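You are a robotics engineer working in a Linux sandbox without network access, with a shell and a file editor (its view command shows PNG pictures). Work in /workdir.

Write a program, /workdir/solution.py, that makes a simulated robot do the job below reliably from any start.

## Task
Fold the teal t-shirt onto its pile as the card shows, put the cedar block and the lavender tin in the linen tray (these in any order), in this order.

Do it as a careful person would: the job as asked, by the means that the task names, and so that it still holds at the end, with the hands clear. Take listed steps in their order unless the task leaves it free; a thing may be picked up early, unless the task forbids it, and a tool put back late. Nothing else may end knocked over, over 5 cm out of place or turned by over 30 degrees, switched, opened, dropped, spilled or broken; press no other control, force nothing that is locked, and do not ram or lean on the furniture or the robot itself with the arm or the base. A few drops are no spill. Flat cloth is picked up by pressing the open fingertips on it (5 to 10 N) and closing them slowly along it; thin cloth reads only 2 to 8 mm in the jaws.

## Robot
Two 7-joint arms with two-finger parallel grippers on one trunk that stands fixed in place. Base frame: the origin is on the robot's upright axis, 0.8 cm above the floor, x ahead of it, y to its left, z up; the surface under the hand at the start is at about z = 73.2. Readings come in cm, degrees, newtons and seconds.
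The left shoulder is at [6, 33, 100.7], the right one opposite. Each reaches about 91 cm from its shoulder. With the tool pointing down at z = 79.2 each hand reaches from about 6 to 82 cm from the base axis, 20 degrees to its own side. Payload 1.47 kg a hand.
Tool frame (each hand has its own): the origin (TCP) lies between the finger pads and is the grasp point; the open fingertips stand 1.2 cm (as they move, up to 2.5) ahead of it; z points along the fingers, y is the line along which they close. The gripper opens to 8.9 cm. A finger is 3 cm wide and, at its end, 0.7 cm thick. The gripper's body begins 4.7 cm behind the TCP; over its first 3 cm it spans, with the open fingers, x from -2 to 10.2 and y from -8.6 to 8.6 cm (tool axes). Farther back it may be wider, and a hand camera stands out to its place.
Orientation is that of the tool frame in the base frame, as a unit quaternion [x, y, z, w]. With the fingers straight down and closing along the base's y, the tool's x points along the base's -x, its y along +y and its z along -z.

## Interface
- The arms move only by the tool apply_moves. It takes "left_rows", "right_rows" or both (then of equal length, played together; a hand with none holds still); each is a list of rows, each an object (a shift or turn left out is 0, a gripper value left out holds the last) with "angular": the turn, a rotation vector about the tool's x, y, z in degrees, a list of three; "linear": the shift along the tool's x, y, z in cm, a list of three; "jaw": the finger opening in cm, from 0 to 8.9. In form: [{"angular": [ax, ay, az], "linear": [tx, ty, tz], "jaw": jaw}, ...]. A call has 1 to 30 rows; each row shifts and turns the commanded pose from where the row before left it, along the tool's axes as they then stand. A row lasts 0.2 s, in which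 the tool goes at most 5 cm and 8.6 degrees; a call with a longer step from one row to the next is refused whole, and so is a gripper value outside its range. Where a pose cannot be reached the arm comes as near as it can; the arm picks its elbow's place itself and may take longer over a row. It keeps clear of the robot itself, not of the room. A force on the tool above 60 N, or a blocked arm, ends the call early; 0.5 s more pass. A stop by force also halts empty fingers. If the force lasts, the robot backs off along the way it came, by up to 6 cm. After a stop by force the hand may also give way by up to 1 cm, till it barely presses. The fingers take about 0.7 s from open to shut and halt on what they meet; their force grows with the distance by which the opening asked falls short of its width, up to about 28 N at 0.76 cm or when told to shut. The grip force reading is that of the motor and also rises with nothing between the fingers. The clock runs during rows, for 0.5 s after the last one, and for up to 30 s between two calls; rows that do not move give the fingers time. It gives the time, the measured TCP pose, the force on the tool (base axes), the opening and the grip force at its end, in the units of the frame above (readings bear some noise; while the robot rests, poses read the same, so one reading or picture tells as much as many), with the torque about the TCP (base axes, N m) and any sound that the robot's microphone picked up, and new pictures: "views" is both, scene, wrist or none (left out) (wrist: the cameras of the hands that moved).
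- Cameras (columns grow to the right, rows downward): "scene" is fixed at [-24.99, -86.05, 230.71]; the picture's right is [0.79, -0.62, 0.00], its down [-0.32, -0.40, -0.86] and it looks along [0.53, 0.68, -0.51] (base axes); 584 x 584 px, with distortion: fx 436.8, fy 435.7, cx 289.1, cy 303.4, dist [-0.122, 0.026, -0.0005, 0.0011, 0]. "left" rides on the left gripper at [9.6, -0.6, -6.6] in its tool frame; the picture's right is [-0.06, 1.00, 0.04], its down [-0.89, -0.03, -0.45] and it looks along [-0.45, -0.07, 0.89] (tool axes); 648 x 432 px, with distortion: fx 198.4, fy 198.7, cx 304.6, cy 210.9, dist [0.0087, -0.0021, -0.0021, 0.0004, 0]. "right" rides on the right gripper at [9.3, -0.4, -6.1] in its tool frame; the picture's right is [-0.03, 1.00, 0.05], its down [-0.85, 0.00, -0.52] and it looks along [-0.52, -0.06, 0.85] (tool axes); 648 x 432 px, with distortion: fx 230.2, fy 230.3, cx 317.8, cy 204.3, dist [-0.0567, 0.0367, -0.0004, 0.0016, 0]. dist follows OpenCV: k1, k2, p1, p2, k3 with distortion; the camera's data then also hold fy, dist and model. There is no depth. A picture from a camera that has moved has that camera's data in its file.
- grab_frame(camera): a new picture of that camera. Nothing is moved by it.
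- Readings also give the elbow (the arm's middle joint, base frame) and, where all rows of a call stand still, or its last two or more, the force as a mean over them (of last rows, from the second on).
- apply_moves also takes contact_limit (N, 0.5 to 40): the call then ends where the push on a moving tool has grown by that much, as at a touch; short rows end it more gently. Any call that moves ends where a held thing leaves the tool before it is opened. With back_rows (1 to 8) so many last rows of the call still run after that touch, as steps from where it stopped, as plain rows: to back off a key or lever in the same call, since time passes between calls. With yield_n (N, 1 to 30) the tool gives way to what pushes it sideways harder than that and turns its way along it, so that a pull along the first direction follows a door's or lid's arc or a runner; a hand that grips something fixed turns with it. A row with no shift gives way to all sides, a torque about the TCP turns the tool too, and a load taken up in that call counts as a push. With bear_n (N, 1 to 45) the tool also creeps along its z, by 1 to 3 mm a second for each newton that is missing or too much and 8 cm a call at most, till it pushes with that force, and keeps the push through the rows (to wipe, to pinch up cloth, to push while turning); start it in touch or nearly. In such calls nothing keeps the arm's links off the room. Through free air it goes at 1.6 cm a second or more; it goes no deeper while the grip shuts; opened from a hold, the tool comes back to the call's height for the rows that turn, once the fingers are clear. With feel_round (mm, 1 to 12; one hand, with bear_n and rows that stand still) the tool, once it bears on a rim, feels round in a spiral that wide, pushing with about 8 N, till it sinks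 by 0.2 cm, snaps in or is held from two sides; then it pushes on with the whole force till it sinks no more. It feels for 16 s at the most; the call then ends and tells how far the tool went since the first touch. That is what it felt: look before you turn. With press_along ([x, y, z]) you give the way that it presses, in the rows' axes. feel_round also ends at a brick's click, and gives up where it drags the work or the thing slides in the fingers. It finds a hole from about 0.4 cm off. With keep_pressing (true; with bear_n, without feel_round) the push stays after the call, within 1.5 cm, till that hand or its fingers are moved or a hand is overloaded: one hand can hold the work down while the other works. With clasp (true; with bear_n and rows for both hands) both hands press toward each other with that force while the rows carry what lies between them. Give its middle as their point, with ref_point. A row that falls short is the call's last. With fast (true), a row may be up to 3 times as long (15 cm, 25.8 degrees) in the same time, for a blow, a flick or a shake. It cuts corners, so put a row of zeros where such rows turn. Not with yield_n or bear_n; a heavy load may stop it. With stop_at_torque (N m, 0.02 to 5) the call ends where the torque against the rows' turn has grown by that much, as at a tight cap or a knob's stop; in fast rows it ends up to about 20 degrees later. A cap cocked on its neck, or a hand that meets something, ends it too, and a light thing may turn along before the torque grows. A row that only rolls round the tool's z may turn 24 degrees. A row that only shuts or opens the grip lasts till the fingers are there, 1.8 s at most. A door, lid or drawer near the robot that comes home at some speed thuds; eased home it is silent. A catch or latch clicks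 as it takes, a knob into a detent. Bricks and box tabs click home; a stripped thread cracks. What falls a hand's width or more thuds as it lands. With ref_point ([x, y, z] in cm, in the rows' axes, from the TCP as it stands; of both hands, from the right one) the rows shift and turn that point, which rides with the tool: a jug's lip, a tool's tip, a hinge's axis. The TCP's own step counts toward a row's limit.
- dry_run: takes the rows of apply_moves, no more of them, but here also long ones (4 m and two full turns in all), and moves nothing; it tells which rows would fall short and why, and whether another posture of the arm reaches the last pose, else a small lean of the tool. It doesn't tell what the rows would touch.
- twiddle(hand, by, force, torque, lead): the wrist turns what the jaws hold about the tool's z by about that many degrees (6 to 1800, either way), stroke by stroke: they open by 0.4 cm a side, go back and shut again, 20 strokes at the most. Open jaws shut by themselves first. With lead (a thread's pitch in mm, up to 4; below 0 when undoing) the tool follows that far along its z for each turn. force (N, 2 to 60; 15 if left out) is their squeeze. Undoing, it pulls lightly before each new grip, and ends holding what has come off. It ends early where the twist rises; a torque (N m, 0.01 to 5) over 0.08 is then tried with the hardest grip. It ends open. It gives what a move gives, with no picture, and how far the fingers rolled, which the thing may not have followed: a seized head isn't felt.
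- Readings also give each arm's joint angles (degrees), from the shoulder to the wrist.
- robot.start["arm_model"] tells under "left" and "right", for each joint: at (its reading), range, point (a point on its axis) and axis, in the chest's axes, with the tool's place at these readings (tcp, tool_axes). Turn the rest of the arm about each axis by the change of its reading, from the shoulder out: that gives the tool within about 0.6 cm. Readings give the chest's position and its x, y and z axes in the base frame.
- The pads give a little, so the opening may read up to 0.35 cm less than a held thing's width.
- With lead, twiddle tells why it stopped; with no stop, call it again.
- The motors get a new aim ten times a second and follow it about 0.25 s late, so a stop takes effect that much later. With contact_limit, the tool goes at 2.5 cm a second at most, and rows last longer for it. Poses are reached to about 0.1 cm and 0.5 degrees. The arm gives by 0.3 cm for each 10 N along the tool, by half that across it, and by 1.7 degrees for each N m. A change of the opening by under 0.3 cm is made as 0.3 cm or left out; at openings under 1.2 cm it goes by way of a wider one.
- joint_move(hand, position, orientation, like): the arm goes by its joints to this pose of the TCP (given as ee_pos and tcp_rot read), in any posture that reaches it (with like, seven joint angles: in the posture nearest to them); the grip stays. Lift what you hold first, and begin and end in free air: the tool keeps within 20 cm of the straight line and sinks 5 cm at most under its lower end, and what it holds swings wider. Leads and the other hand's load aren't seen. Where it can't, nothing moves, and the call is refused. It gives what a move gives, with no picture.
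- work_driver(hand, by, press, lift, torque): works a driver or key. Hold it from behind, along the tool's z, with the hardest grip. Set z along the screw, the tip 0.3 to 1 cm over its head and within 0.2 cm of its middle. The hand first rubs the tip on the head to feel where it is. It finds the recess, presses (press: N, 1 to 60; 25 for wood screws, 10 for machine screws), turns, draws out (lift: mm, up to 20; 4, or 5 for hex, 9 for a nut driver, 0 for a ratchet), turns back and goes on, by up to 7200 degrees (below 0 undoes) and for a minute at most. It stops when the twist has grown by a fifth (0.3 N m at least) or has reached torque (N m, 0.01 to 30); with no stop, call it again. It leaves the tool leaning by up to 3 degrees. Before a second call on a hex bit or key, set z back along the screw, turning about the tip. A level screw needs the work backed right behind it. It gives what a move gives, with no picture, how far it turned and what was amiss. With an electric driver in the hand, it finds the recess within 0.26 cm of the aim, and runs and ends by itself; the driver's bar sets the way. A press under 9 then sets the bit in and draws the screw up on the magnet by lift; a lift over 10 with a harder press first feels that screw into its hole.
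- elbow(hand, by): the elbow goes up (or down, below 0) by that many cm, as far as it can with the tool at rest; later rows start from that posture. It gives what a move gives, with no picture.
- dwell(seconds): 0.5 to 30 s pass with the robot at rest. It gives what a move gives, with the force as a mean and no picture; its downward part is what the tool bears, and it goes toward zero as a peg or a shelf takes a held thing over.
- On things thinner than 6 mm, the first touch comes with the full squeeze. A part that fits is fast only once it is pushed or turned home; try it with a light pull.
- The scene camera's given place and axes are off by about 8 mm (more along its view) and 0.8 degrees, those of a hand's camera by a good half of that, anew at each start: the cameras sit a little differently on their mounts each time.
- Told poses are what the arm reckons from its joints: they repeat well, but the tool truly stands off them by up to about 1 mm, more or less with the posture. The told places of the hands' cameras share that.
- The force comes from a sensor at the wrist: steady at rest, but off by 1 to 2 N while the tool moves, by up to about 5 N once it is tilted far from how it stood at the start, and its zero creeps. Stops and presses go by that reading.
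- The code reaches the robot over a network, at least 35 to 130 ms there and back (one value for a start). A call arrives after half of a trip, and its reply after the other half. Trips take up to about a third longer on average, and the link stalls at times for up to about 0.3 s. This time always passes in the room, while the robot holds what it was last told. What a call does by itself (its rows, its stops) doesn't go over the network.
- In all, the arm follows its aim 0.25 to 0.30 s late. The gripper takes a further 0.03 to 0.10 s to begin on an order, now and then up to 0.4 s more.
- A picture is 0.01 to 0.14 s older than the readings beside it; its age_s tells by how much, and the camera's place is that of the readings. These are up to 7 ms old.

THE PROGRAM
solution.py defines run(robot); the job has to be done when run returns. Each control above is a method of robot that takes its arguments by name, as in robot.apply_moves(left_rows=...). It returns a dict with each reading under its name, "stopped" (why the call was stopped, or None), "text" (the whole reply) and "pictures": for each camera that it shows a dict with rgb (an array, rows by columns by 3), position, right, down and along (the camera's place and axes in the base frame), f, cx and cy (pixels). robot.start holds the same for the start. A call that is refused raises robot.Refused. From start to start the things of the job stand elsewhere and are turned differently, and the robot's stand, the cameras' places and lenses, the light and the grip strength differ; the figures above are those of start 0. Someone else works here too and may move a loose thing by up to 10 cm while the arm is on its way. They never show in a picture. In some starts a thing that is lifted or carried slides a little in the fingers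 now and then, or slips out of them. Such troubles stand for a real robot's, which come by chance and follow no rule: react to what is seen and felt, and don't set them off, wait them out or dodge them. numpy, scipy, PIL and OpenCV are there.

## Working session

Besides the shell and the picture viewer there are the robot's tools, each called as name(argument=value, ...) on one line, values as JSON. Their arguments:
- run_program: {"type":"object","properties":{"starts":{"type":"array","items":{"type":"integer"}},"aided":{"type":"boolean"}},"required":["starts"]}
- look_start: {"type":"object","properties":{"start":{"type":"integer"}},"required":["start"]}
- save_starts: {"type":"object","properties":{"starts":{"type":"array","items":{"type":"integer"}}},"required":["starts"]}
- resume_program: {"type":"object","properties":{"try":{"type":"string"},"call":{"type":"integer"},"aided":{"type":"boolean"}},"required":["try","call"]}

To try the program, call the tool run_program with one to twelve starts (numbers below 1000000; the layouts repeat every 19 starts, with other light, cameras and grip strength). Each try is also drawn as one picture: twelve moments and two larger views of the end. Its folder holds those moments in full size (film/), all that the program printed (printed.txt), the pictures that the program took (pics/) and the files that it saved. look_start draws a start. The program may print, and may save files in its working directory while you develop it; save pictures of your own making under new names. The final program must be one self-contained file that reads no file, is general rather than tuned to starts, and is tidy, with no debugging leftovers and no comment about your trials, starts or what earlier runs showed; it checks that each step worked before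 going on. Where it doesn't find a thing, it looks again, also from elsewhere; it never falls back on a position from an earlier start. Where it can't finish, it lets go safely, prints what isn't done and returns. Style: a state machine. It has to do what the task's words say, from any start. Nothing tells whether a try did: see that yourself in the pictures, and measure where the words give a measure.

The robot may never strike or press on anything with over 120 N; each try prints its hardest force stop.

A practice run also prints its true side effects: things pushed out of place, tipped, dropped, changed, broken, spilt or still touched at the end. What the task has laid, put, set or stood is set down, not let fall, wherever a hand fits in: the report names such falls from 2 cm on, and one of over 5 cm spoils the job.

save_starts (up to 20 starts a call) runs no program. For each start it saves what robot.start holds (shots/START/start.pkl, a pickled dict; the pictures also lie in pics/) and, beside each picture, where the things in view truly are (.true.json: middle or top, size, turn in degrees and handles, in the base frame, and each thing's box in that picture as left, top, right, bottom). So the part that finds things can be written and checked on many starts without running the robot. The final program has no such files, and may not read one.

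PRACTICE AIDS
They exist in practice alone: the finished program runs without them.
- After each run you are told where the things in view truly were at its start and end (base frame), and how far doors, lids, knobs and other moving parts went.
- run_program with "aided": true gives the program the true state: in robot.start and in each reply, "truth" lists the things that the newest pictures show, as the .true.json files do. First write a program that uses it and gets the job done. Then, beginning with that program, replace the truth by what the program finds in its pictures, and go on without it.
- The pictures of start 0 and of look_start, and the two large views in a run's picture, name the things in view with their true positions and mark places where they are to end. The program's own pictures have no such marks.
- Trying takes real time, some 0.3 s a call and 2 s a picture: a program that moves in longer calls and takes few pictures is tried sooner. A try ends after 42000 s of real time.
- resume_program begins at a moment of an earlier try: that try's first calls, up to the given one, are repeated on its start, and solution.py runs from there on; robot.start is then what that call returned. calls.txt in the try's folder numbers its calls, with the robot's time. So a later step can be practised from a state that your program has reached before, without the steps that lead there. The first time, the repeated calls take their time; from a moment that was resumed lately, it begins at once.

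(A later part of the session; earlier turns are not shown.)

```bash
cd /workdir; cat src/e_fold.py
```

```text
    # ------------------------------------------------------------ states: getting to know the table

    def survey(self):
        """Calibrates the hands' cameras and finds the table's near edge and its height."""
        for hand in HANDS:
            self.arms.swing(hand, camera_at([54, 25 * SIDE[hand], self.z + 42]))
        shots = []
        for x, y, height, yaw, tilt in SURVEY:
            goals = {hand: camera_at([x, y * SIDE[hand], self.z + height], yaw * SIDE[hand], tilt) for hand in HANDS}
            self.arms.move(Leg(goals), Leg({}, rows=2), views="wrist")
            shots += [(hand, self.arms.reply["pictures"][hand]) for hand in HANDS]
        self.errors = mount_errors(shots)
        self.casts = {hand: colour_cast(picture) for hand, picture in shots[-2:]}
        views = [View(picture, self.errors[hand], self.casts[hand]) for hand, picture in shots[-2:]]
        keep('survey', (shots, views, self.robot.start.get('truth', []) + self.arms.reply.get('truth', [])))  #D
        edge = find_table_edge(views, self.z)
        patch = Patch(edge, (0, 42), (-40, 50), 4)
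        bare = patch.depth(np.all([is_wood(view.top(patch, self.z)) for view in views], axis=0))
        room = np.minimum(bare, 6) - 0.05 * np.linalg.norm(edge.local(patch.places) - [12, 0], axis=-1)
        place = patch.places[np.unravel_index(np.argmax(room), patch.shape)]
        hand = "left" if place[1] > 0 else "right"
        self.arms.move(Leg({OTHER[hand]: self.parked(OTHER[hand])}))
        self.z = self.touch(hand, place, self.z)
        self.work = find_table_edge(views, self.z)
        self.table = Patch(self.work, (-5, 48), (-70, 70), 5)
        return self.find_room

    def find_room(self):
        """Finds the pile in its tray and the small things, and takes the room between them to work in."""
        self.pile = self.seek("pile", lambda view: find_pile(view, self.table, self.z + PILE_HEIGHT, self.work.yaw),
                              self.work.world([14, -36]), self.work.world([(14, -55), (14, -15)]))
        self.look_at_pile()
        for name in FINDERS:
            self.seek_thing(name)
        right, left = self.room()
        least = right + np.clip((left - right) / 2 + 1, 21, 24)
        middle = np.clip(self.work.local([55, 0])[1], least, np.clip(left - 21, least, right + 31))
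        self.work = Frame(self.work.world([0, middle]), self.work.yaw)
        print('z', round(self.z, 2), 'work', self.work.origin, self.work.yaw, 'room', round(right - middle, 1), round(left - middle, 1), 'pile', self.pile.frame.origin, self.pile.frame.yaw, self.pile.size, *[t.frame.origin for t in self.things.values()])  #D
        return self.inspect

    # ------------------------------------------------------------ states: the shirt

    def inspect(self):
        """Sees how the shirt lies, and so whether the last step worked, and chooses the next one."""
        self.cloth, self.lie = self.look_at_cloth(), None
        if self.is_barred(self.cloth.rim).mean() > 0.7:
            return self.fetch
        if self.folds:
            return self.judge_folds
        return self.judge_lie if self.cloth.area > 0.45 * SHIRT_AREA else self.untangle

    def judge_folds(self):
        """Goes on folding if the shirt is an oblong of the size that its folds should give, else begins anew."""
        frame, (long, wide), filled = self.oblong = self.cloth.oblong(self.oblong.frame.yaw)
        askew = abs(wrap(frame.yaw - self.work.yaw))
        print('oblong', self.oblong.size, round(filled, 2), self.work.local(frame.origin), round(askew))  #D
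        if self.folds == 3 and 16 < long < 20.5 and 13 < wide < 17 and filled > 0.85:
            return self.stack
        if 31 < long < 37 and 13 < wide < 16.5 and filled > 0.85:
            self.folds = 2
            hem = self.work.local(frame.world([-long / 2, 0]))[0]
            return self.fold_hem if askew < 29 and 2 < hem < 7 else self.turn_strip
        self.folds = 0
        return self.judge_lie

    def judge_lie(self):
        """Fits the shirt's pattern to the cloth, and chooses the step that brings it nearer to flat and face down."""
        lie, misfit = fit_lie(self.cloth, folded=False)
        if misfit > 0.5:
            lie, misfit = fit_lie(self.cloth, folded=True)
        creases = -lie.beyond(np.array([(0, 0), NECK]))
        askew = abs(wrap(lie.frame.yaw - self.work.yaw - 90 * lie.open_side))
        print('misfit', round(misfit, 2), 'yaw', round(wrap(lie.frame.yaw - self.work.yaw)), 'crease', creases)  #D
        if misfit < 0.35 and askew < 22 and 2 < creases.min() and creases.max() < 14:
            self.lie = lie
            if misfit < 0.3 and self.is_well_spread():
                return self.fold_side
        elif self.laid:
            self.lie = self.laid
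        elif misfit < 0.5:
            self.lie = lie
            if lie.beyond(HEM_CORNER[0] * [(1, 1), (1, -1)]).max() > -15:
                return self.hang_by_cuffs
        return self.spread if self.lie and self.spreads < 4 else self.untangle

    def first_crease(self):
        """Two places on the spread shirt's first crease, and how much too far it is from the neck and the free hem."""
        shirt, out = self.lie.frame, self.lie.open_side * self.lie.frame.left
        alongs = np.arange(2.0, 29)
        edge = [shirt.local(self.cloth.edge(shirt.world([along, 0]), -out))[1] for along in alongs]
        crease = shirt.world(np.column_stack([CREASE_ALONG, np.polyval(np.polyfit(alongs, edge, 1), CREASE_ALONG)]))
        to_neck = (self.lie.neck(self.cloth).origin - crease[1]) @ out
        to_hem = (self.cloth.edge(crease[0] + 5 * out, out) - crease[0]) @ out
        return crease, np.array([to_neck - NECK_TO_CREASE, to_hem - STRIP_WIDTHS[0] - FLAP_WIDTH])

    def is_well_spread(self):
        """Whether the shirt lies face down, with its first crease where it belongs; trims the next spread by it."""
        side, (_, surplus) = self.lie.open_side, self.first_crease()
        darkness, _ = front_neckline(self.cloth, self.lie.neck(self.cloth), side * np.linspace(32, 70, 18), (1, 1))
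        self.trims[side] = np.clip(self.trims[side] - 0.7 * surplus, -1.5, [3.5, 2])
        print('NOTE', 'UD'[int(darkness < 0.03)], *surplus.round(1))  #D
        return darkness < FRONT_DARKNESS and -1.3 < surplus[0] < 1.2 and -1.5 < surplus[1] < 2

    def is_barred(self, places):
        """Whether the tray or a small thing that is to stay is too near these places for a finger."""
        near = [np.linalg.norm(places - thing.frame.origin, axis=-1) < 5
                for name, thing in self.things.items() if name != self.wanted]
        return self.in_tray(places, 2.5) | np.any(near, axis=0)

    def can_pinch(self, place, out):
        """Whether there is table under this place, and room for the finger that starts toward the cloth's edge."""
        return self.work.local(place)[0] > 1.5 and not self.is_barred(np.array([place, place + 4 * out])).any()

    def is_free(self, point):
        """Whether this point of the outline is on the cloth's rim, with no other layer on or under it."""
        bare = self.lie.is_bare(point) or abs(self.lie.beyond(point)) < 4
        return bare and -6 < self.cloth.depth(self.lie.place(point)) < 2.5

    def untangle(self):
        """Hangs the shirt from its lowest tip by turns, till two far tips are in the hands, and lays it out."""
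        cloth, self.spreads, self.laid = self.cloth, 0, None
        holder = "left" if self.work.local(cloth.middle)[1] > 0 else "right"
        rim = cloth.rim[::4]
        merit = cloth.pointedness(rim) - 0.03 * np.maximum(np.linalg.norm(rim - shoulder(holder)[:2], axis=1) - 70, 0)
        cuffs = [self.lie.place(cuff) for cuff in CUFF[0] * [(1, 1), (1, -1)] if self.lie and self.is_free(cuff)]
        for cuff in cuffs:
            merit += np.linalg.norm(rim - cuff, axis=1) < 3
        grips = (self.tip_grip(holder, cloth, tip, least=20) for tip in rim[np.argsort(-merit)])
        grip = next((grip for grip in grips if self.can_pinch(grip.place, grip.out)), None)
        if not grip:
            return self.fetch
        self.arms.move(Leg({OTHER[holder]: self.parked(OTHER[holder]),
                            holder: Goal(at(grip.place, self.z + 14), grip.axes, 5.0)}))
        self.take({holder: grip}, 5.0)
        self.carry([holder], Leg({holder: self.carried(holder, self.arms.tip(holder) + 9 * UP)}),
                   Leg({holder: self.carried(holder, self.spot(20, self.work.local(grip.place)[1], 38))}))
        for round_ in range(4):
            free, side = OTHER[holder], SIDE[holder]
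            self.carry([holder],
                       Leg({holder: self.carried(holder, self.spot(17, -13 * side, 46)), free: self.parked(free)}),
                       Leg({}, rows=2),
                       Leg({holder: self.carried(holder, self.spot(19, 18 * side, 16))}),
                       Leg({holder: self.carried(holder, self.spot(21, 30 * side, 14))}, step=3.5))
            self.unwind(free)
            views = self.look({free: camera_at(self.spot(11, -6 * side, 34), 15 * side, 36)})
            keep('trail', (views, self.work, self.z, self.arms.reply.get('truth')))  #D
            cloth = Cloth(views, self.table, self.z + 0.5)
            rim = cloth.rim[side * self.work.local(cloth.rim)[:, 1] < 24][::2]
            if not len(rim):
                raise Hitch("the shirt does not trail on the table")
            distance = np.linalg.norm(rim - self.work.world([21, 45 * side]), axis=1)
            tip = rim[np.argmax(distance + 12 * cloth.pointedness(rim))]
            print('trail', self.work.local(tip), round(length(tip - self.arms.tip(holder)[:2]), 1))  #D
            if not self.pinch({free: self.tip_grip(free, cloth, tip)}):
                self.let_go({free: np.zeros(2)})
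                continue
            self.carry(HANDS, Leg({free: Goal(self.arms.tip(free) + 4 * UP)}), Leg(self.both(14, 0, 32, 26)))
            if (cuffs or round_ > 0) and (self.tauten() > 36 or round_ == 3):
                return self.lay_out
            self.arms.move(Leg({holder: Goal(self.arms.tip(holder) + 0.1 * UP, None, 5.0)}, rows=2))
            holder = free
        raise Hitch("no two far tips were found")

    def tauten(self):
        """Moves the hands apart till the cloth between them is taut, and tells how far apart they are."""
        self.carry(HANDS, Leg(self.both(14, 0, 32, 44)), contact_limit=3)
        print('span', round(length(self.arms.tip("left") - self.arms.tip("right")), 1))  #D
        return length(self.arms.tip("left") - self.arms.tip("right"))

    def hang_by_cuffs(self):
        """Lifts the shirt by both cuffs, so that its body falls straight."""
        if not all(self.is_free(CUFF[0] * [1, side]) for side in (1, -1)):
            return self.untangle
        spots = sorted((self.side_spots(side)[0] for side in (1, -1)), key=lambda spot: -spot[0][1])
        if length(spots[0][0] - spots[1][0]) < 28 or not all(self.can_pinch(*spot) for spot in spots):
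            return self.untangle
        grips = self.pair_axes(dict(zip(HANDS, spots)), 0, 0)
        legs = [Leg({hand: Goal(at(grip.place - 2 * grip.out, self.z + 5), None, 0.0) for hand, grip in grips.items()}),
                Leg(self.both(14, 0, 32, 32))]
        if not self.arms.can_move(*self.approach(grips), *legs):
            return self.untangle
        self.take(grips, 4.0)
        self.carry(HANDS, *legs)
        span = self.tauten() - 2.5
        right, left = self.room()
        middle = min(max((left + right) / 2, right + 24.5), left - 20.5)
        self.carry(HANDS, Leg(self.both(34, 1, 32, span)), Leg({}), Leg(self.both(31, 1, 25, span), rows=2),
                   Leg(self.both(6, middle, 1.2, span), step=3.5))
        self.let_go(dict.fromkeys(HANDS, np.zeros(2)))
        return self.inspect

    def lay_out(self):
        """Draws the shirt that hangs between the hands over the table's edge."""
        span = length(self.arms.tip("left") - self.arms.tip("right")) - 2.5
        self.carry(HANDS, Leg(self.both(-5, 1, 32, span)), Leg({}), Leg(self.both(-5, 1, 14, span), rows=2),
                   Leg(self.both(31, 4, 1.2, span), step=3.5))
        self.let_go({hand: SIDE[hand] * self.work.left for hand in HANDS}, sweep=0)
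        return self.inspect

    def side_spots(self, side):
        """Where to pinch the cuff and the hem's corner on this side of the shirt, each with the way to the edge."""
        spots, points = [], self.cloth.points
        for (corner, normal), held, flesh in ((CUFF, CUFF_HOLD, 1.5), (HEM_CORNER, HEM_HOLD, 1.2)):
            rim, *near = self.lie.place(np.array([corner, corner + 0.1 * normal, corner + [0, 0.1],
                                                  corner + 0.1 * (held - corner)]) * [1, side])
            pointing, out, inward = (np.array(near) - rim) * 10 / self.lie.scale
            cost = (np.linalg.norm(points - self.cloth.corner(rim, pointing) - inward, axis=1)
                    + 4 * np.maximum(flesh + 0.5 * self.misses - self.cloth.depth(points), 0)
                    + 4 * np.maximum(2.5 - self.work.local(points)[:, 0], 0))
            spots.append((points[np.argmin(cost)], out))
        return spots

    def side_holds(self):
        """The ways to hold a free side of the shirt, best first: the hand on the cuff and each hand's spot."""
        holds = []
        for side in 1, -1:
            if all(self.is_free(mark[0] * [1, side]) for mark in (CUFF, HEM_CORNER)):
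                for cuff_hand in HANDS:
                    spots = dict(zip((cuff_hand, OTHER[cuff_hand]), self.side_spots(side)))
                    across = spots["left"][0] - spots["right"][0]
                    askew = abs(wrap(bearing(across) - 90 - self.work.yaw))
                    slack = abs(SIDE_LENGTH - length(across))
                    if askew < 98: print('  hold', side, cuff_hand, 'len', round(length(across), 1), [self.can_pinch(*spot) for spot in spots.values()])  #D
                    if askew < 98 and slack < 8 and all(self.can_pinch(*spot) for spot in spots.values()):
                        effort = askew + 10 * slack + 3 * SIDE[cuff_hand] * self.spot(38, 0, 0)[1]
                        holds.append((effort, cuff_hand, spots))
        return [hold[1:] for hold in sorted(holds, key=lambda hold: hold[0])]

    def pair_axes(self, spots, tilt, skew):
        """Grips for both hands at these spots; where they are one behind the other, the nearer hand tilts away."""
        grips = {}
        for hand, (place, out) in spots.items():
            least = tilt if unit(spots[OTHER[hand]][0] - place)[0] > 0.7 else min(tilt, PINCH_TILT)
            grips[hand] = Grip(place, grip_axes(hand, at(place, self.z), bearing(out), least, skew), out)
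        return grips

    def laying(self, grips, cuff_hand, paths):
        """The legs that hang the shirt from one side, turn that side across the table and follow these paths."""
        collar = SIDE[cuff_hand]
        across = grips["left"].place - grips["right"].place
        yaw = wrap(bearing(across) - 90 - self.work.yaw)
        span = np.clip(length(across) - 0.8, 21.5, 24.5)
        middle = self.work.local((grips["left"].place + grips["right"].place + self.cloth.middle) / 3)
        tracks = {}
        for hand, path in zip((cuff_hand, OTHER[cuff_hand]), paths):
            grip, top = grips[hand], path[0][1]
            start = wrap(bearing(grip.axes[:, 1]) + 90 - self.work.yaw)
            final = np.sign(start - yaw) * (90 - SKEW)

            def goal(ahead, left, height, share=1.0):
                axes = aim(self.work.yaw + start + (final - start) * share, 20 * (final * SIDE[hand] < 0))
                axes = blend(grip.axes, axes, share)
                tip = self.spot(ahead, left, height) + tip_offset(axes) - axes @ grip.axes.T @ tip_offset(grip.axes)
                return within_reach(hand, Goal(tip, axes, 0.0), FULL_STRETCH - 1.5)

            def turning(centre, height, share):
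                return goal(*centre + SIDE[hand] * span / 2 * heading(90 + yaw * (1 - share)), height, share)

            tracks[hand] = [Goal(at(grip.place, self.z + 4), None, 0.0),
                            turning(middle, top - 18, 0.2), turning(np.array([8, -4 * collar]), top - 2, 0.7),
                            *[goal(ahead, SIDE[hand] * span / 2 - 3 * collar, height) for ahead, height in path]]
        legs = [Leg(dict(zip(tracks, goals)), rows=2, step=4 if index < 6 else 3)
                for index, goals in enumerate(zip(*tracks.values()))]
        return legs[:5], legs[5:8] + [Leg({})] + legs[8:]

    def spread(self):
        """Lifts the shirt by one side, spreads it across the table and folds that side in."""
        def choices():
            for cuff_hand, spots in self.side_holds():
                *paths, centre = self.over_edge(cuff_hand)
                for tilt, skew in POSTURES:
                    grips = self.pair_axes(spots, tilt, skew)
                    lifting, drawing = self.laying(grips, cuff_hand, paths)
                    if self.arms.can_move(*self.approach(grips), *lifting, *drawing):
                        print('spread', cuff_hand, 'centre', round(centre, 1), 'askew', round(wrap(bearing(grips['left'].place - grips['right'].place) - 90 - self.work.yaw)), tilt, skew)  #D
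                        yield grips, lifting, drawing, centre, SIDE[cuff_hand]

        choice = next(choices(), None)
        if not choice:
            return self.untangle
        grips, lifting, drawing, centre, collar = choice
        self.take(grips, 3.8)
        self.laid = None
        self.carry(HANDS, *lifting)
        self.carry(HANDS, *drawing)
        self.let_go(dict.fromkeys(HANDS, -self.work.ahead))
        self.spreads += 1
        hem = self.work.world([centre, -17 * collar])
        self.laid = Lie(*hem, self.work.yaw + 90 * collar, -90 * collar, NECK_TO_CREASE)
        return self.inspect

    def fold_side(self):
        """Folds the other side with its sleeve in, as far from the first crease as the pile is wide."""
        shirt, side = self.lie.frame, self.lie.open_side
        out = side * shirt.left
        done, (at_neck, at_hem) = self.first_crease()
        crease = done + np.outer(STRIP_WIDTHS + [min(at_neck / 2, at_hem), at_neck / 2], out)
        places = {hand: place for hand, (place, _) in zip(HANDS[::side], self.side_spots(side))}
        grips = self.pair_axes({hand: (places[hand], out) for hand in HANDS}, 0, SKEW)
        ends = self.pair_axes({hand: (mirrored(places[hand], crease) + 2 * out, -out) for hand in HANDS}, 0, SKEW)
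        self.take(grips, 3.5)
        self.folds, self.laid, self.oblong = 2, None, Oblong(shirt, None, None)
        self.carry(HANDS, *self.arc(grips, ends, 1.5, 8))
        self.let_go(dict.fromkeys(HANDS, -out))
        return self.inspect

    def turn_strip(self):
        """Presses one hand on the collar and one on the hem, and slides the shirt round till its hem is nearest."""
        frame, (long, _), _ = self.oblong
        collar = 1 if wrap(frame.yaw - self.work.yaw) > 0 else -1
        angle = wrap(self.work.yaw / 2 + STRIP_ASKEW * collar - frame.yaw)
        hem = frame.world([-long / 2, 0])
        shift = self.work.world([HEM_AHEAD, np.clip(self.work.local([50, -HEM_ASIDE * collar])[1], -9, 9)]) - hem
        roles = dict(zip(HANDS[::collar], zip((long - 2.8, 4.5), TURN_JAWS)))

        def leg(share, height):
            strip = Frame(hem + share * shift, frame.yaw + share * angle)
            yaw = strip.yaw + 0.15 * angle * (1 - share)
            return Leg({hand: Goal(at(strip.world([along, 0]), self.z + height),
                                   aim(yaw - TURN_SKEW * SIDE[hand], TURN_TILT), jaw)
                        for hand, (along, jaw) in roles.items()}, step=2.5 if height < 1 else 4.8)

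        self.arms.move(leg(0, 7), leg(0, 0.7))
        self.oblong = Oblong(Frame(hem, frame.yaw + 0.8 * angle), None, None)
        self.arms.move(Leg({}, rows=3), *[leg(share, 0.7) for share in np.linspace(0, 1, 23)[1:]],
                       bear_n=3, press_along=(aim(0, TURN_TILT).T @ -UP).tolist())
        self.arms.move(leg(1, 6))
        return self.inspect

    def fold_hem(self):
        """Draws the shirt nearer by the corners of its hem, lifts them, and lays them on the collar as it then lies."""
        cloth, (frame, (long, _), _) = self.cloth, self.oblong
        strip = Frame(cloth.between_sides(frame, 3 - long / 2) - 3 * frame.ahead, frame.yaw)
        nearer = Frame(strip.world([-HEM_PULL, 0]), strip.yaw)
        grips, drawn, targets = {}, {}, {}
        for hand, side in SIDE.items():
            inside = cloth.edge(strip.world([3, 0]), side * strip.left) - HEM_INSET * side * strip.left
            place = cloth.edge(inside + 2 * strip.ahead, -strip.ahead) + HEM_BITE * strip.ahead
            grips[hand] = Grip(place, aim(0.6 * wrap(strip.yaw) + 85 * side, -PINCH_TILT), -strip.ahead)
            drawn[hand] = grips[hand]._replace(place=place - HEM_PULL * strip.ahead)
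            targets[hand] = [long + HEM_OVER, 0] + strip.local(place) * [-1, 1]

        def folding(yaw):
            ends = {hand: grips[hand]._replace(place=Frame(nearer.origin, yaw).world(targets[hand])) for hand in HANDS}
            return self.arc(drawn, ends, 2.0, 14)

        self.take(grips, HEM_BITE + 1.7)
        self.folds = 3
        self.carry(HANDS, Leg({hand: Goal(at(grips[hand].place - strip.ahead, self.z + 1.2)) for hand in HANDS}),
                   Leg({hand: Goal(at(drawn[hand].place, self.z + 1.2)) for hand in HANDS}, step=2.5), Leg({}),
                   *folding(strip.yaw)[:7], Leg({}))
        collar_end = Cloth([self.view(hand) for hand in HANDS],
                           Patch(nearer, (long - 12, long + 5), (-16, 16), 8), self.z + 0.6)
        middle = np.mean([collar_end.between_sides(nearer, long - back) for back in (4, 5, 6, 7)], axis=0)
        print('NOTE drift', round(nearer.local(middle)[1], 1))  #D
        self.carry(HANDS, *folding(bearing(middle - nearer.origin))[7:])
        self.let_go(dict.fromkeys(HANDS, unit(middle - nearer.origin)))
        return self.inspect

    def stacking(self, yaw, roll):
        """The grip on the folded shirt's crease, the legs that lay it face up on the pile, and those that leave it."""
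        packet, pile = self.oblong.frame, self.pile.frame
        place = self.cloth.edge(packet.origin, -packet.ahead) + CREASE_BITE * packet.ahead
        first_yaw = wrap(yaw - pile.yaw + packet.yaw + 180)

        def over(ahead, height, lean, jaw=None):
            tip = at(pile.world([FOLDED_SIZE[0] / 2 - HANG + ahead, 0]), self.pile.top + height)
            return Leg({"right": Goal(tip, leaning(aim(yaw, 0), pile.yaw, min(lean, roll)), jaw)},
                       rows=3 if jaw else 1, step=2.5, ramp=True)

        halfway = at((2 * place + pile.origin) / 3, self.pile.top + HANG + 4.4)
        legs = [Leg({"right": Goal(at(place + packet.ahead, self.z + 6), aim(first_yaw, 0), 0.0)}, step=2.5),
                Leg({"right": Goal(at(place + 6 * packet.ahead, self.z + HANG + 2.4))}, step=2.5),
                Leg({"right": Goal(halfway, aim((first_yaw + yaw) / 2, 0))}), *[over(*stage) for stage in LAYING]]
        away = [over(-1, 2.6, roll, 3.5), over(-5.5, 2.8, roll), over(-5, 10, 15)]
        return {"right": Grip(place, leaning(aim(first_yaw, 0), packet.yaw, CREASE_LEAN), -packet.ahead)}, legs, away

    def stack(self):
        """Takes the folded shirt by its crease, turns it face up and lays it on the pile."""
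        self.look_at_pile()
        pile = self.pile.frame
        swing = pile.yaw - self.oblong.frame.yaw + 180
        yaws = sorted(wrap(pile.yaw + np.array([90, -90])), key=lambda yaw: abs(yaw) + abs(wrap(yaw - swing)))
        ways = [self.stacking(yaw, roll) for roll in (45, 30, 15) for yaw in yaws]
        self.arms.move(Leg({"right": Goal(at(self.oblong.frame.world([-5, 0]), self.z + 16), aim(0, 0))}))
        for grips, legs, away in ways:
            if self.arms.can_move(*self.approach(grips), *legs, *away):
                self.take(grips, CREASE_BITE + 2.15)
                self.carry(grips, *legs)
                self.arms.move(*away)
                self.smoothed = False
                return self.check_stack
        raise Hitch("the arm finds no way onto the pile")

    def check_stack(self):
        """Sees whether the shirt lies on the pile as the card shows; if not, it is folded anew."""
        pile, patch = self.pile.frame, Patch.around(self.pile.frame.origin, 30, 8)
        view = self.look_down(pile.origin, 34)
        cloth = self.cloth = Cloth([view], patch, self.pile.top + 1.5)
        frame, size, filled = cloth.oblong(pile.yaw)
        rim = pile.local(cloth.rim)
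        neck = Frame(cloth.edge(frame.origin, frame.ahead) - 0.5 * frame.ahead, frame.yaw)
        darkness, off_centre = front_neckline(cloth, neck, np.linspace(-70, 70, 36), (1.5, 3.5))
        uncovered = (is_pink(view.top(patch, self.pile.top)) & self.in_tray(patch.places)
                     & (pile.local(patch.places)[..., 0] > -FOLDED_SIZE[0] / 2))
        edges = np.array([rim.max(axis=0), -rim.min(axis=0)]) - FOLDED_SIZE / 2
        flaws = [*(size - FOLDED_SIZE), *edges.flat, cloth.sticking_out(frame), off_centre]
        aside = pile.local([frame.origin, neck.world([0, off_centre])])[:, 1]
        self.report(view); print('NOTE neck', round(darkness, 2), 'pink', uncovered.sum() // 64, 'flaws', np.array(flaws), aside)  #D
        neat = np.abs(flaws).max() < (LEEWAY if self.smoothed else LEEWAY + 0.5) and filled > 0.84
        square = (np.all(np.abs(aside) < CENTRING) and abs(wrap(frame.yaw - pile.yaw)) < 8
                  and uncovered.sum() < 45 * patch.scale ** 2)
        if not (neat and square and darkness > FRONT_DARKNESS):
            return self.fetch
        return self.take_stock if self.smoothed else self.smooth

    def smooth(self):
        """Pats the shirt on the pile flat."""
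        pile = self.pile.frame

        def over(place, height, step=4.8):
            tip = at(pile.world(place), self.pile.top + height)
            return Leg({"right": Goal(tip, aim(pile.yaw, 0), PAT_JAW)}, step=step)

        for place in PATS:
            self.arms.move(over(place, 5), over(place, 2.5))
            self.arms.move(over(place, 0.2, 0.4), contact_limit=PAT_FORCE)
            self.arms.move(over(place, 5))
        self.smoothed = True
        return self.check_stack

    def fetch(self):
        """Takes the shirt by feel, where it lies on something else, and trails it out in the free room."""
        cloth, self.folds, self.spreads, self.laid = self.cloth, 0, 0, None
        places = cloth.points[::9]
        on_pile = np.all(np.abs(self.pile.frame.local(places)) < self.pile.size / 2 - 3, axis=1)
        merit = np.minimum(cloth.depth(places), 4) + 3 * (on_pile | ~self.is_barred(places)) - 0.05 * places[:, 0]
        place = places[np.argmax(merit)]
        hand = "left" if self.work.local(place)[1] > 0 else "right"
        grip = Grip(place, reaching(hand, at(place, self.z), outward(hand, place)), None)
        self.arms.move(Leg({OTHER[hand]: self.parked(OTHER[hand]), hand: Goal(at(place, self.z + 20), grip.axes, 5.0)}),
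                       Leg({hand: Goal(at(place, self.z + 9))}))
        self.arms.move(Leg({hand: Goal(at(place, self.z))}, step=0.4), contact_limit=3)
        self.squeeze({hand: grip}, 5.0)
        self.carry([hand], Leg({hand: Goal(at(place, self.z + 20))}, step=2),
                   Leg({hand: self.carried(hand, at(place, self.z + 44))}))
        self.trail(hand, -SIDE[hand])
        return self.inspect
```

```bash
cd /workdir; cat src/a_base.py src/f_things.py src/g_run.py
```

```text
"""Folds the teal t-shirt onto its pile, then puts the cedar block and the lavender tin in the tray.

Lengths are in cm, angles in degrees and places in the base frame. Poses of a hand are those of its
fingertips. The job is a state machine (class Job): each state looks, acts and names the next state.
"""
from collections import Counter, namedtuple
from contextlib import suppress
import os, pickle, time, re  #D

import cv2
import numpy as np
from scipy import ndimage
from scipy.optimize import least_squares
from scipy.spatial.transform import Rotation

HANDS = ("left", "right")
SIDE = {"left": 1, "right": -1}
OTHER = {"left": "right", "right": "left"}
UP = np.array([0.0, 0.0, 1.0])
WIDE = 8.9                  # the jaws' widest opening
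FINGER_HALF_WIDTH = 1.45
FINGER_LENGTH = 2.5         # from the TCP to the tips of nearly shut fingers
CAMERA_MOUNT = np.array([9.5, 0.0, -6.4])
CAMERA_DOWN_TILT = 29       # the tilt at which a hand's camera looks straight down
EASY_STRETCH = 61.0
FULL_STRETCH = 64.0
ELBOW_UP = [20, -10, 0, 120, 0, 45, 0]
ROUGH_TABLE_Z = 73.7
T0 = time.time()  #D
START = int(os.getcwd().split('start')[-1].split('_')[0]) if 'start' in os.getcwd() else -1  #D
np.set_printoptions(precision=1, suppress=True, linewidth=200)  #D
KEPT = [0]  #D
def keep(name, thing):  #D
    KEPT[0] += 1; print('  keep', KEPT[0], name)  #D
    import __main__  #D
    for k, v in list(globals().items()):  #D
        if isinstance(v, type) and v.__module__ == '<run_path>': v.__module__ = '__main__'; setattr(__main__, k, v)  #D
    if START >= 0: pickle.dump(thing, open(f'k{KEPT[0]:03d}_{name}.pkl', 'wb'))  #D


class Hitch(Exception):
    """A step did not go as planned."""


# ---------------------------------------------------------------- geometry

def turn(axis, degrees):
    return Rotation.from_euler(axis, degrees, degrees=True).as_matrix()


def heading(degrees):
    return np.array([np.cos(np.radians(degrees)), np.sin(np.radians(degrees))])


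def bearing(vector):
    return float(np.degrees(np.arctan2(vector[1], vector[0])))


def wrap(degrees, period=360.0):
    return (degrees + period / 2) % period - period / 2


def length(vector):
    return float(np.linalg.norm(vector))


def unit(vector):
    return np.asarray(vector, float) / max(length(vector), 1e-9)


def at(xy, z):
    return np.array([xy[0], xy[1], z], float)


def blend(axes, other, share):
    """The orientation that lies this share of the way from one to the other."""
    return axes @ Rotation.from_rotvec(Rotation.from_matrix(axes.T @ other).as_rotvec() * share).as_matrix()


class Frame:
    """A level frame with coordinates (ahead, left)."""

    def __init__(self, origin, yaw):
        self.origin = np.array(origin[:2], float)
        self.yaw = float(yaw)
        self.axes = np.array([heading(yaw), heading(yaw + 90)])
        self.ahead, self.left = self.axes

    def world(self, local):
        return self.origin + np.asarray(local, float) @ self.axes

    def local(self, world):
        return (np.asarray(world, float)[..., :2] - self.origin) @ self.axes.T


# ---------------------------------------------------------------- the arms

Goal = namedtuple("Goal", "tip axes jaw", defaults=(None, None, None))


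def aim(yaw, tilt):
    """Tool axes with the fingers tilted from straight down toward yaw, and the camera on that side."""
    return turn("z", yaw) @ turn("y", -tilt) @ np.diag([1.0, -1.0, -1.0])


def tip_offset(axes):
    """From the TCP to the lowest edge of the fingertips."""
    return axes @ [-FINGER_HALF_WIDTH * np.clip(axes[2, 0] / 0.4, -1, 1), 0, FINGER_LENGTH]


def shoulder(hand):
    return np.array([6.0, 33.0 * SIDE[hand], 100.7])


def outward(hand, place):
    """The bearing of a place from a hand's shoulder."""
    return bearing(np.asarray(place)[:2] - shoulder(hand)[:2])


def stretch(hand, tip, axes):
    """How far the upper arm and the forearm have to span for this pose."""
    wrist = tip - tip_offset(axes) - 24.7 * axes[:, 2] - shoulder(hand)
    along = wrist @ axes[:, 2]
    return float(np.hypot(along, np.sqrt(max(wrist @ wrist - along ** 2, 0)) - 7.6))


def reaching(hand, tip, yaw, least=0, most=65):
    """The axes of this yaw with the least tilt at which the hand reaches the place with ease."""
    choices = [aim(yaw, tilt) for tilt in np.arange(least, most + 1, 2.5)]
    spans = np.array([stretch(hand, tip, axes) for axes in choices])
    return choices[int(np.argmax(spans <= max(EASY_STRETCH, spans.min() + 0.5)))]


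def leaning(axes, toward, degrees):
    """These axes with the fingers swung toward a bearing."""
    return Rotation.from_rotvec(at(heading(toward - 90), 0) * degrees, degrees=True).as_matrix() @ axes


def within_reach(hand, goal, limit=FULL_STRETCH):
    """The goal with the fingers swung outward, and then drawn in, as far as the arm's length demands."""
    tip, axes = goal.tip, goal.axes
    while stretch(hand, tip, axes) > limit:
        swung = leaning(axes, outward(hand, tip), 2)
        if swung[2, 2] < -0.4 and stretch(hand, tip, swung) < stretch(hand, tip, axes) - 0.1:
            axes = swung
        else:
            tip = tip - at(0.3 * heading(outward(hand, tip)), 0)
    return Goal(tip, axes, goal.jaw)


def camera_at(place, yaw=0, tilt=CAMERA_DOWN_TILT):
    """The goal that brings a hand's camera to this place, with the fingers out of the way."""
    axes = aim(yaw, tilt)
    return Goal(np.asarray(place, float) - axes @ CAMERA_MOUNT + tip_offset(axes), axes, WIDE)


class Leg:
    """A straight move of one or both hands to their goals; with ramp the jaws move evenly along it."""

    def __init__(self, goals, rows=1, step=4.8, ramp=False):
        self.goals, self.rows, self.step, self.ramp = goals, rows, step, ramp


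class Arms:
    """Moves the hands through legs and keeps the newest readings."""

    def __init__(self, robot):
        self.robot = robot
        self.reply = robot.start
        self.jaw = dict.fromkeys(HANDS, WIDE)
        self.sunk = dict.fromkeys(HANDS, 0.0)   # how far a pressing hand's aim lies under its place

    def axes(self, hand):
        return Rotation.from_quat(self.reply[hand + "_tcp_rot"]).as_matrix()

    def tip(self, hand):
        return np.array(self.reply[hand + "_ee_pos"], float) + tip_offset(self.axes(hand))

    def gap(self, hand):
        return float(self.reply[hand + "_finger_gap"])

    def joints(self, hand):
        return np.array(self.reply[hand + "_joint angles"], float)

    def _tracks(self, legs, coarse=False):
        """For each hand that the legs name, its poses row by row, from where it is aimed now."""
        tracks = {hand: [Goal(self.tip(hand) - self.sunk[hand] * UP, self.axes(hand), self.jaw[hand])]
                  for hand in HANDS if any(hand in leg.goals for leg in legs)}
        for leg in legs:
            count, ends = leg.rows, {}
            for hand, track in tracks.items():
                now = track[-1]
                end = Goal(*(old if new is None else new for old, new in zip(now, leg.goals.get(hand, Goal()))))
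                end = within_reach(hand, end)
                angle = Rotation.from_matrix(now.axes.T @ end.axes).magnitude()
                count = max(count, int(np.ceil(max((length(end.tip - now.tip) + 6 * angle) / leg.step,
                                                   np.degrees(angle) / 8.4))))
                ends[hand] = now, end
            count = 1 if coarse else count
            for hand, (now, end) in ends.items():
                for share in np.arange(1, count + 1) / count:
                    jaw = now.jaw + (end.jaw - now.jaw) * share if leg.ramp else end.jaw
                    tracks[hand].append(Goal(now.tip + (end.tip - now.tip) * share,
                                             blend(now.axes, end.axes, share), jaw))
        return tracks

    @staticmethod
    def _rows(track):
        rows = []
        for now, then in zip(track, track[1:]):
            shift = (then.tip - tip_offset(then.axes)) - (now.tip - tip_offset(now.axes))
            row = {"linear": (now.axes.T @ shift).tolist(),
                   "angular": Rotation.from_matrix(now.axes.T @ then.axes).as_rotvec(degrees=True).tolist()}
            if then.jaw != now.jaw:
                row["jaw"] = float(np.clip(then.jaw, 0, WIDE))
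            rows.append(row)
        return rows

    def move(self, *legs, **options):
        """Plays the legs. Tells whether a touch that was asked for ended them; any other stop is a hitch."""
        tracks = self._tracks(legs)
        count = len(next(iter(tracks.values()))) - 1
        t = self.reply['time_s']  #D
        for first in range(0, count, 30):
            parts = {hand: track[first:first + 31] for hand, track in tracks.items()}
            try:
                self.reply = self.robot.apply_moves(
                    **{hand + "_rows": self._rows(part) for hand, part in parts.items()}, **options)
            except self.robot.Refused as refusal:
                raise Hitch(f"a move was refused: {refusal}") from refusal
            self.show(count, t)  #D
            for hand, part in parts.items():
                self.jaw[hand] = part[-1].jaw
                self.sunk[hand] = 0.4 if "bear_n" in options else 0.0
            if self.reply["stopped"] and "contact_limit" in options:
                return True
            if self.reply["stopped"]:
                raise Hitch(self.reply["stopped"])
            if "out of reach" in self.reply["text"] and any(
                    length(self.tip(hand) - part[-1].tip) > 1.5 for hand, part in parts.items()):
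                raise Hitch("a pose was out of reach")
        return False

    def can_move(self, *legs):
        """Whether the arms reach every pose of these legs without meeting each other."""
        rows = {hand + "_rows": self._rows(track) for hand, track in self._tracks(legs, coarse=True).items()}
        try:
            text = self.robot.dry_run(**rows)["text"]
            if 'fall short' in text: print('  dry n', re.sub(r'hand would fall short: row [0-9, ]*|\(1 is at the shoulder\)', '', text).replace('\n', ' ')[:250])  #D
            return "fall short" not in text
        except self.robot.Refused:
            return False

    def show(self, count, t):  #D
        import inspect; L = self.reply; f = inspect.currentframe().f_back.f_back  #D
        print(f"  {f.f_code.co_name} n{count} dt{L['time_s']-t:.1f} t{L['time_s']:.0f} r{time.time()-T0:.0f}", *[f"| {h[0]} {self.tip(h)} F{length(L[h + '_force']):.0f} {self.gap(h)} q{self.joints(h).astype(int)}" for h in HANDS], 'STOP ' + L['stopped'][:70] if L['stopped'] else '')  #D
        for l in L['text'].split('\n'):  #D
            if not l.startswith(('time_s', 'left_', 'right_', 'chest', 'head pan', 'stopped', 'left joints', 'right joints', 'pictures')): print('     !', l[:220])  #D
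    def swing(self, hand, goal, like=ELBOW_UP):
        """Brings an arm to a goal by its joints, in the posture that leaves it the most room."""
        try:
            self.reply = self.robot.joint_move(
                hand=hand, position=(goal.tip - tip_offset(goal.axes)).tolist(),
                orientation=Rotation.from_matrix(goal.axes).as_quat().tolist(), like=like)
        except self.robot.Refused as refusal:
            raise Hitch(f"a move by the joints was refused: {refusal}") from refusal
        self.sunk[hand] = 0.0
        self.show(0, 0)  #D


    # ------------------------------------------------------------ states: the block and the tin

    def take_stock(self):
        """Looks into the tray and chooses a thing that is not in it yet."""
        def finder(view):
            tray = find_tray(view, self.z, self.pile)
            return tray and (view, tray)

        view, self.tray = self.seek("tray", finder, self.tray.frame.world([-15, 0]))
        patch = Patch(self.tray.frame, (-14, 2), (-15, 15), 8)
        inside = self.in_tray(patch.places)
        seen = {name: find(view, patch, self.z + TRAY_FLOOR, inside) for name, find in FINDERS.items()}
        self.stowed = {name: thing for name, thing in seen.items() if thing}
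        print('stowed', {n: (self.tray.frame.local(t.frame.origin), t.size) for n, t in self.stowed.items()})  #D
        self.wanted = next((name for name in FINDERS if name not in self.stowed), None)
        if not self.wanted:
            return None
        self.seek_thing(self.wanted)
        return self.pick

    def pick_axes(self, hand, thing):
        """Axes at which this hand closes on the thing's narrow way or, on a round one, where the fingers have room.
        The right hand tilts as it has to in the tray."""
        place, easy = thing.frame.origin, outward(hand, thing.frame.origin)
        if thing.size[0] > thing.size[1]:
            yaw = easy + wrap(thing.frame.yaw - easy, 180)
        else:
            yaw = min(easy + SIDE[hand] * np.array([0, -20, 20, -40, 40, -60, 60]),
                      key=lambda trial: self.is_barred(Frame(place, trial).world([(0, 4.2), (0, -4.2)])).sum())
        return aim(yaw, STOW_TILT) if hand == "right" else reaching(hand, at(place, self.z), yaw)

    def pick(self):
        """Takes the wanted thing: with the right hand if that reaches it well, else with the left."""
        thing = self.things[self.wanted]
        place, axes = at(thing.frame.origin, self.z), self.pick_axes("right", thing)
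        handy = (abs(wrap(bearing(axes[:, 2]) - outward("right", place))) < 45
                 and stretch("right", place, axes) < EASY_STRETCH)
        hand = "right" if handy or place[1] < -15 else "left"
        self.lift_hands()
        self.arms.move(Leg({OTHER[hand]: self.parked(OTHER[hand])}))
        for _ in range(4):
            place, axes = thing.frame.origin, self.pick_axes(hand, thing)
            view, = self.look({hand: Goal(at(place - 14 * axes[:2, 2], self.z + 7), axes, WIDE)})
            keep('near', ([view], self.work, self.z, self.arms.reply.get('truth')))  #D
            thing = FINDERS[self.wanted](view, Patch.around(place, 15, 8), self.z, True)
            if not thing:
                raise Hitch(f"the {self.wanted} is no longer where it was")
            self.things[self.wanted] = thing
            print('near', hand, thing.frame.origin, round(thing.frame.yaw), thing.size, *[(t['centre'], t['yaw']) for t in self.robot.dry_run(left_rows=[{}]).get('truth', []) if t['name'] == self.wanted])  #D
            if length(thing.frame.origin - place) < 1.5 and abs(self.pick_axes(hand, thing)[:, 1] @ axes[:, 1]) > 0.97:
                break
        axes = self.pick_axes(hand, thing)
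        tip = at(thing.frame.origin - 2 * axes[:2, 2], self.z + 0.3)
        self.arms.move(Leg({hand: Goal(tip + 3.5 * UP, axes, min(thing.size[1] + 2.8, WIDE))}))
        if self.arms.move(Leg({hand: Goal(tip)}, step=0.5), contact_limit=4) and self.arms.tip(hand)[2] > self.z + 0.8:
            raise Hitch(f"the fingers came down on the {self.wanted}")
        self.arms.move(Leg({hand: Goal(tip + 0.05 * UP, None, 0.0)}, rows=6, ramp=True))
        self.carrier = hand
        self.bring(Leg({hand: Goal(at(tip, self.z + CARRY_HEIGHT))}, step=1.5))
        return self.stow if hand == "right" else self.pass_on

    def bring(self, *legs):
        self.arms.move(*legs)
        if self.arms.gap(self.carrier) < 1.4:
            raise Hitch(f"the {self.wanted} is not in the fingers")

    def set_down(self, floor):
        """Lowers what is carried till it stands, lets go of it and lifts the hand."""
        hand, tip = self.carrier, self.arms.tip(self.carrier)
        if not self.arms.move(Leg({hand: Goal(at(tip, floor + 1.2))}, step=0.5),
                              Leg({hand: Goal(at(tip, floor - 1))}, step=0.2), contact_limit=3):
            raise Hitch(f"the {self.wanted} found no ground")
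        tip, jaw = self.arms.tip(hand), min(self.arms.gap(hand) + 1.8, WIDE)
        print('set down at', round(tip[2] - floor, 2))  #D
        self.carrier = None
        self.arms.move(Leg({hand: Goal(tip + 0.05 * UP, None, jaw)}, rows=4, ramp=True), Leg({}),
                       Leg({hand: Goal(tip + 3 * UP)}, rows=2), Leg({hand: Goal(at(tip, self.z + 15))}))

    def pass_on(self):
        """Sets the thing down in the middle, turned so that the right hand can take it."""
        place = self.work.world([14, np.clip(self.work.local([60, 4])[1], -10, 14)])
        axes = self.arms.axes("left")
        swing = wrap(outward("right", place) - 20 - bearing(axes[:, 0]))
        self.bring(Leg({"left": Goal(at(place, self.z + CARRY_HEIGHT), turn("z", swing) @ axes)}, step=3))
        self.set_down(self.z)
        self.things[self.wanted] = self.things[self.wanted]._replace(frame=Frame(place, bearing(axes[:, 0]) + swing))
        return self.pick

    def stow(self):
        """Carries the thing over the tray's side wall into the free room behind the pile and sets it down."""
        tray, half = self.tray.frame, self.tray.width / 2
        taken = [tray.local(thing.frame.origin)[1] for thing in self.stowed.values()]
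        left = 4.6 if taken and taken[0] < 0 else -4.6
        ahead = -self.things[self.wanted].size[0] / 2 - 2.2
        axes = aim(tray.yaw, STOW_TILT)
        self.bring(*[Leg({"right": Goal(at(tray.world([ahead, side]), self.z + CARRY_HEIGHT), axes)}, step=3)
                     for side in (half + 9, left)])
        self.set_down(self.z + TRAY_FLOOR)
        return self.take_stock

    # ------------------------------------------------------------ after a hitch

    def recover(self):
        """Sets down what the hands hold, cloth in the middle of the free room, and lifts them."""
        if self.carrier and self.arms.gap(self.carrier) > 1.4:
            self.set_down(self.z)
        self.carrier = None
        holders = [hand for hand in HANDS if self.arms.jaw[hand] == 0 and self.holding([hand])
                   and self.arms.tip(hand)[2] > self.z + 5][:1]
        for hand in [hand for hand in HANDS if hand not in holders]:
            tip = self.arms.tip(hand)
            with suppress(Hitch):
                self.arms.move(Leg({hand: Goal(tip + 0.4 * UP, None, max(self.arms.jaw[hand], 4.0))}, rows=3),
                               Leg({hand: Goal(at(tip, max(tip[2], self.z + 15)))}))
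        for hand in holders:
            self.arms.swing(OTHER[hand], self.parked(OTHER[hand]))
            self.arms.swing(hand, self.carried(hand, self.spot(20, 0, 42)))
            self.trail(hand, SIDE[hand])




def run(robot):
    """Steps through the states; after a hitch it lets go and returns to the state that looks again."""
    job = Job(robot)
    stowing = job.take_stock, job.pick, job.pass_on, job.stow
    fallbacks = {job.survey: job.survey, job.find_room: job.find_room, job.smooth: job.check_stack,
                 **dict.fromkeys(stowing, job.take_stock)}
    state, visits = job.survey, Counter()
    while state and visits[state] < (MOST_VISITS if state in fallbacks else MOST_SHIRT_VISITS):
        visits[state] += 1
        print('STATE', state.__name__, 't', job.arms.reply['time_s'])  #D
        if state.__name__ in STOPS or state == job.untangle and job.arms.reply['time_s'] > LIMIT or state == job.inspect and job.arms.reply['time_s'] > LIMIT + 150: break  #D
        try:
            state = state()
        except Hitch as hitch:
            print(f"Hitch in {state.__name__}: {hitch}")
            state = fallbacks.get(state, job.inspect)
            with suppress(Hitch):
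                job.recover()
    with suppress(Hitch):
        job.recover()
    if state and state not in stowing:
        print("Not done: the t-shirt is not folded onto its pile.")
    for name in FINDERS:
        if name not in job.stowed:
            print(f"Not done: the {name} is not in the tray.")
```

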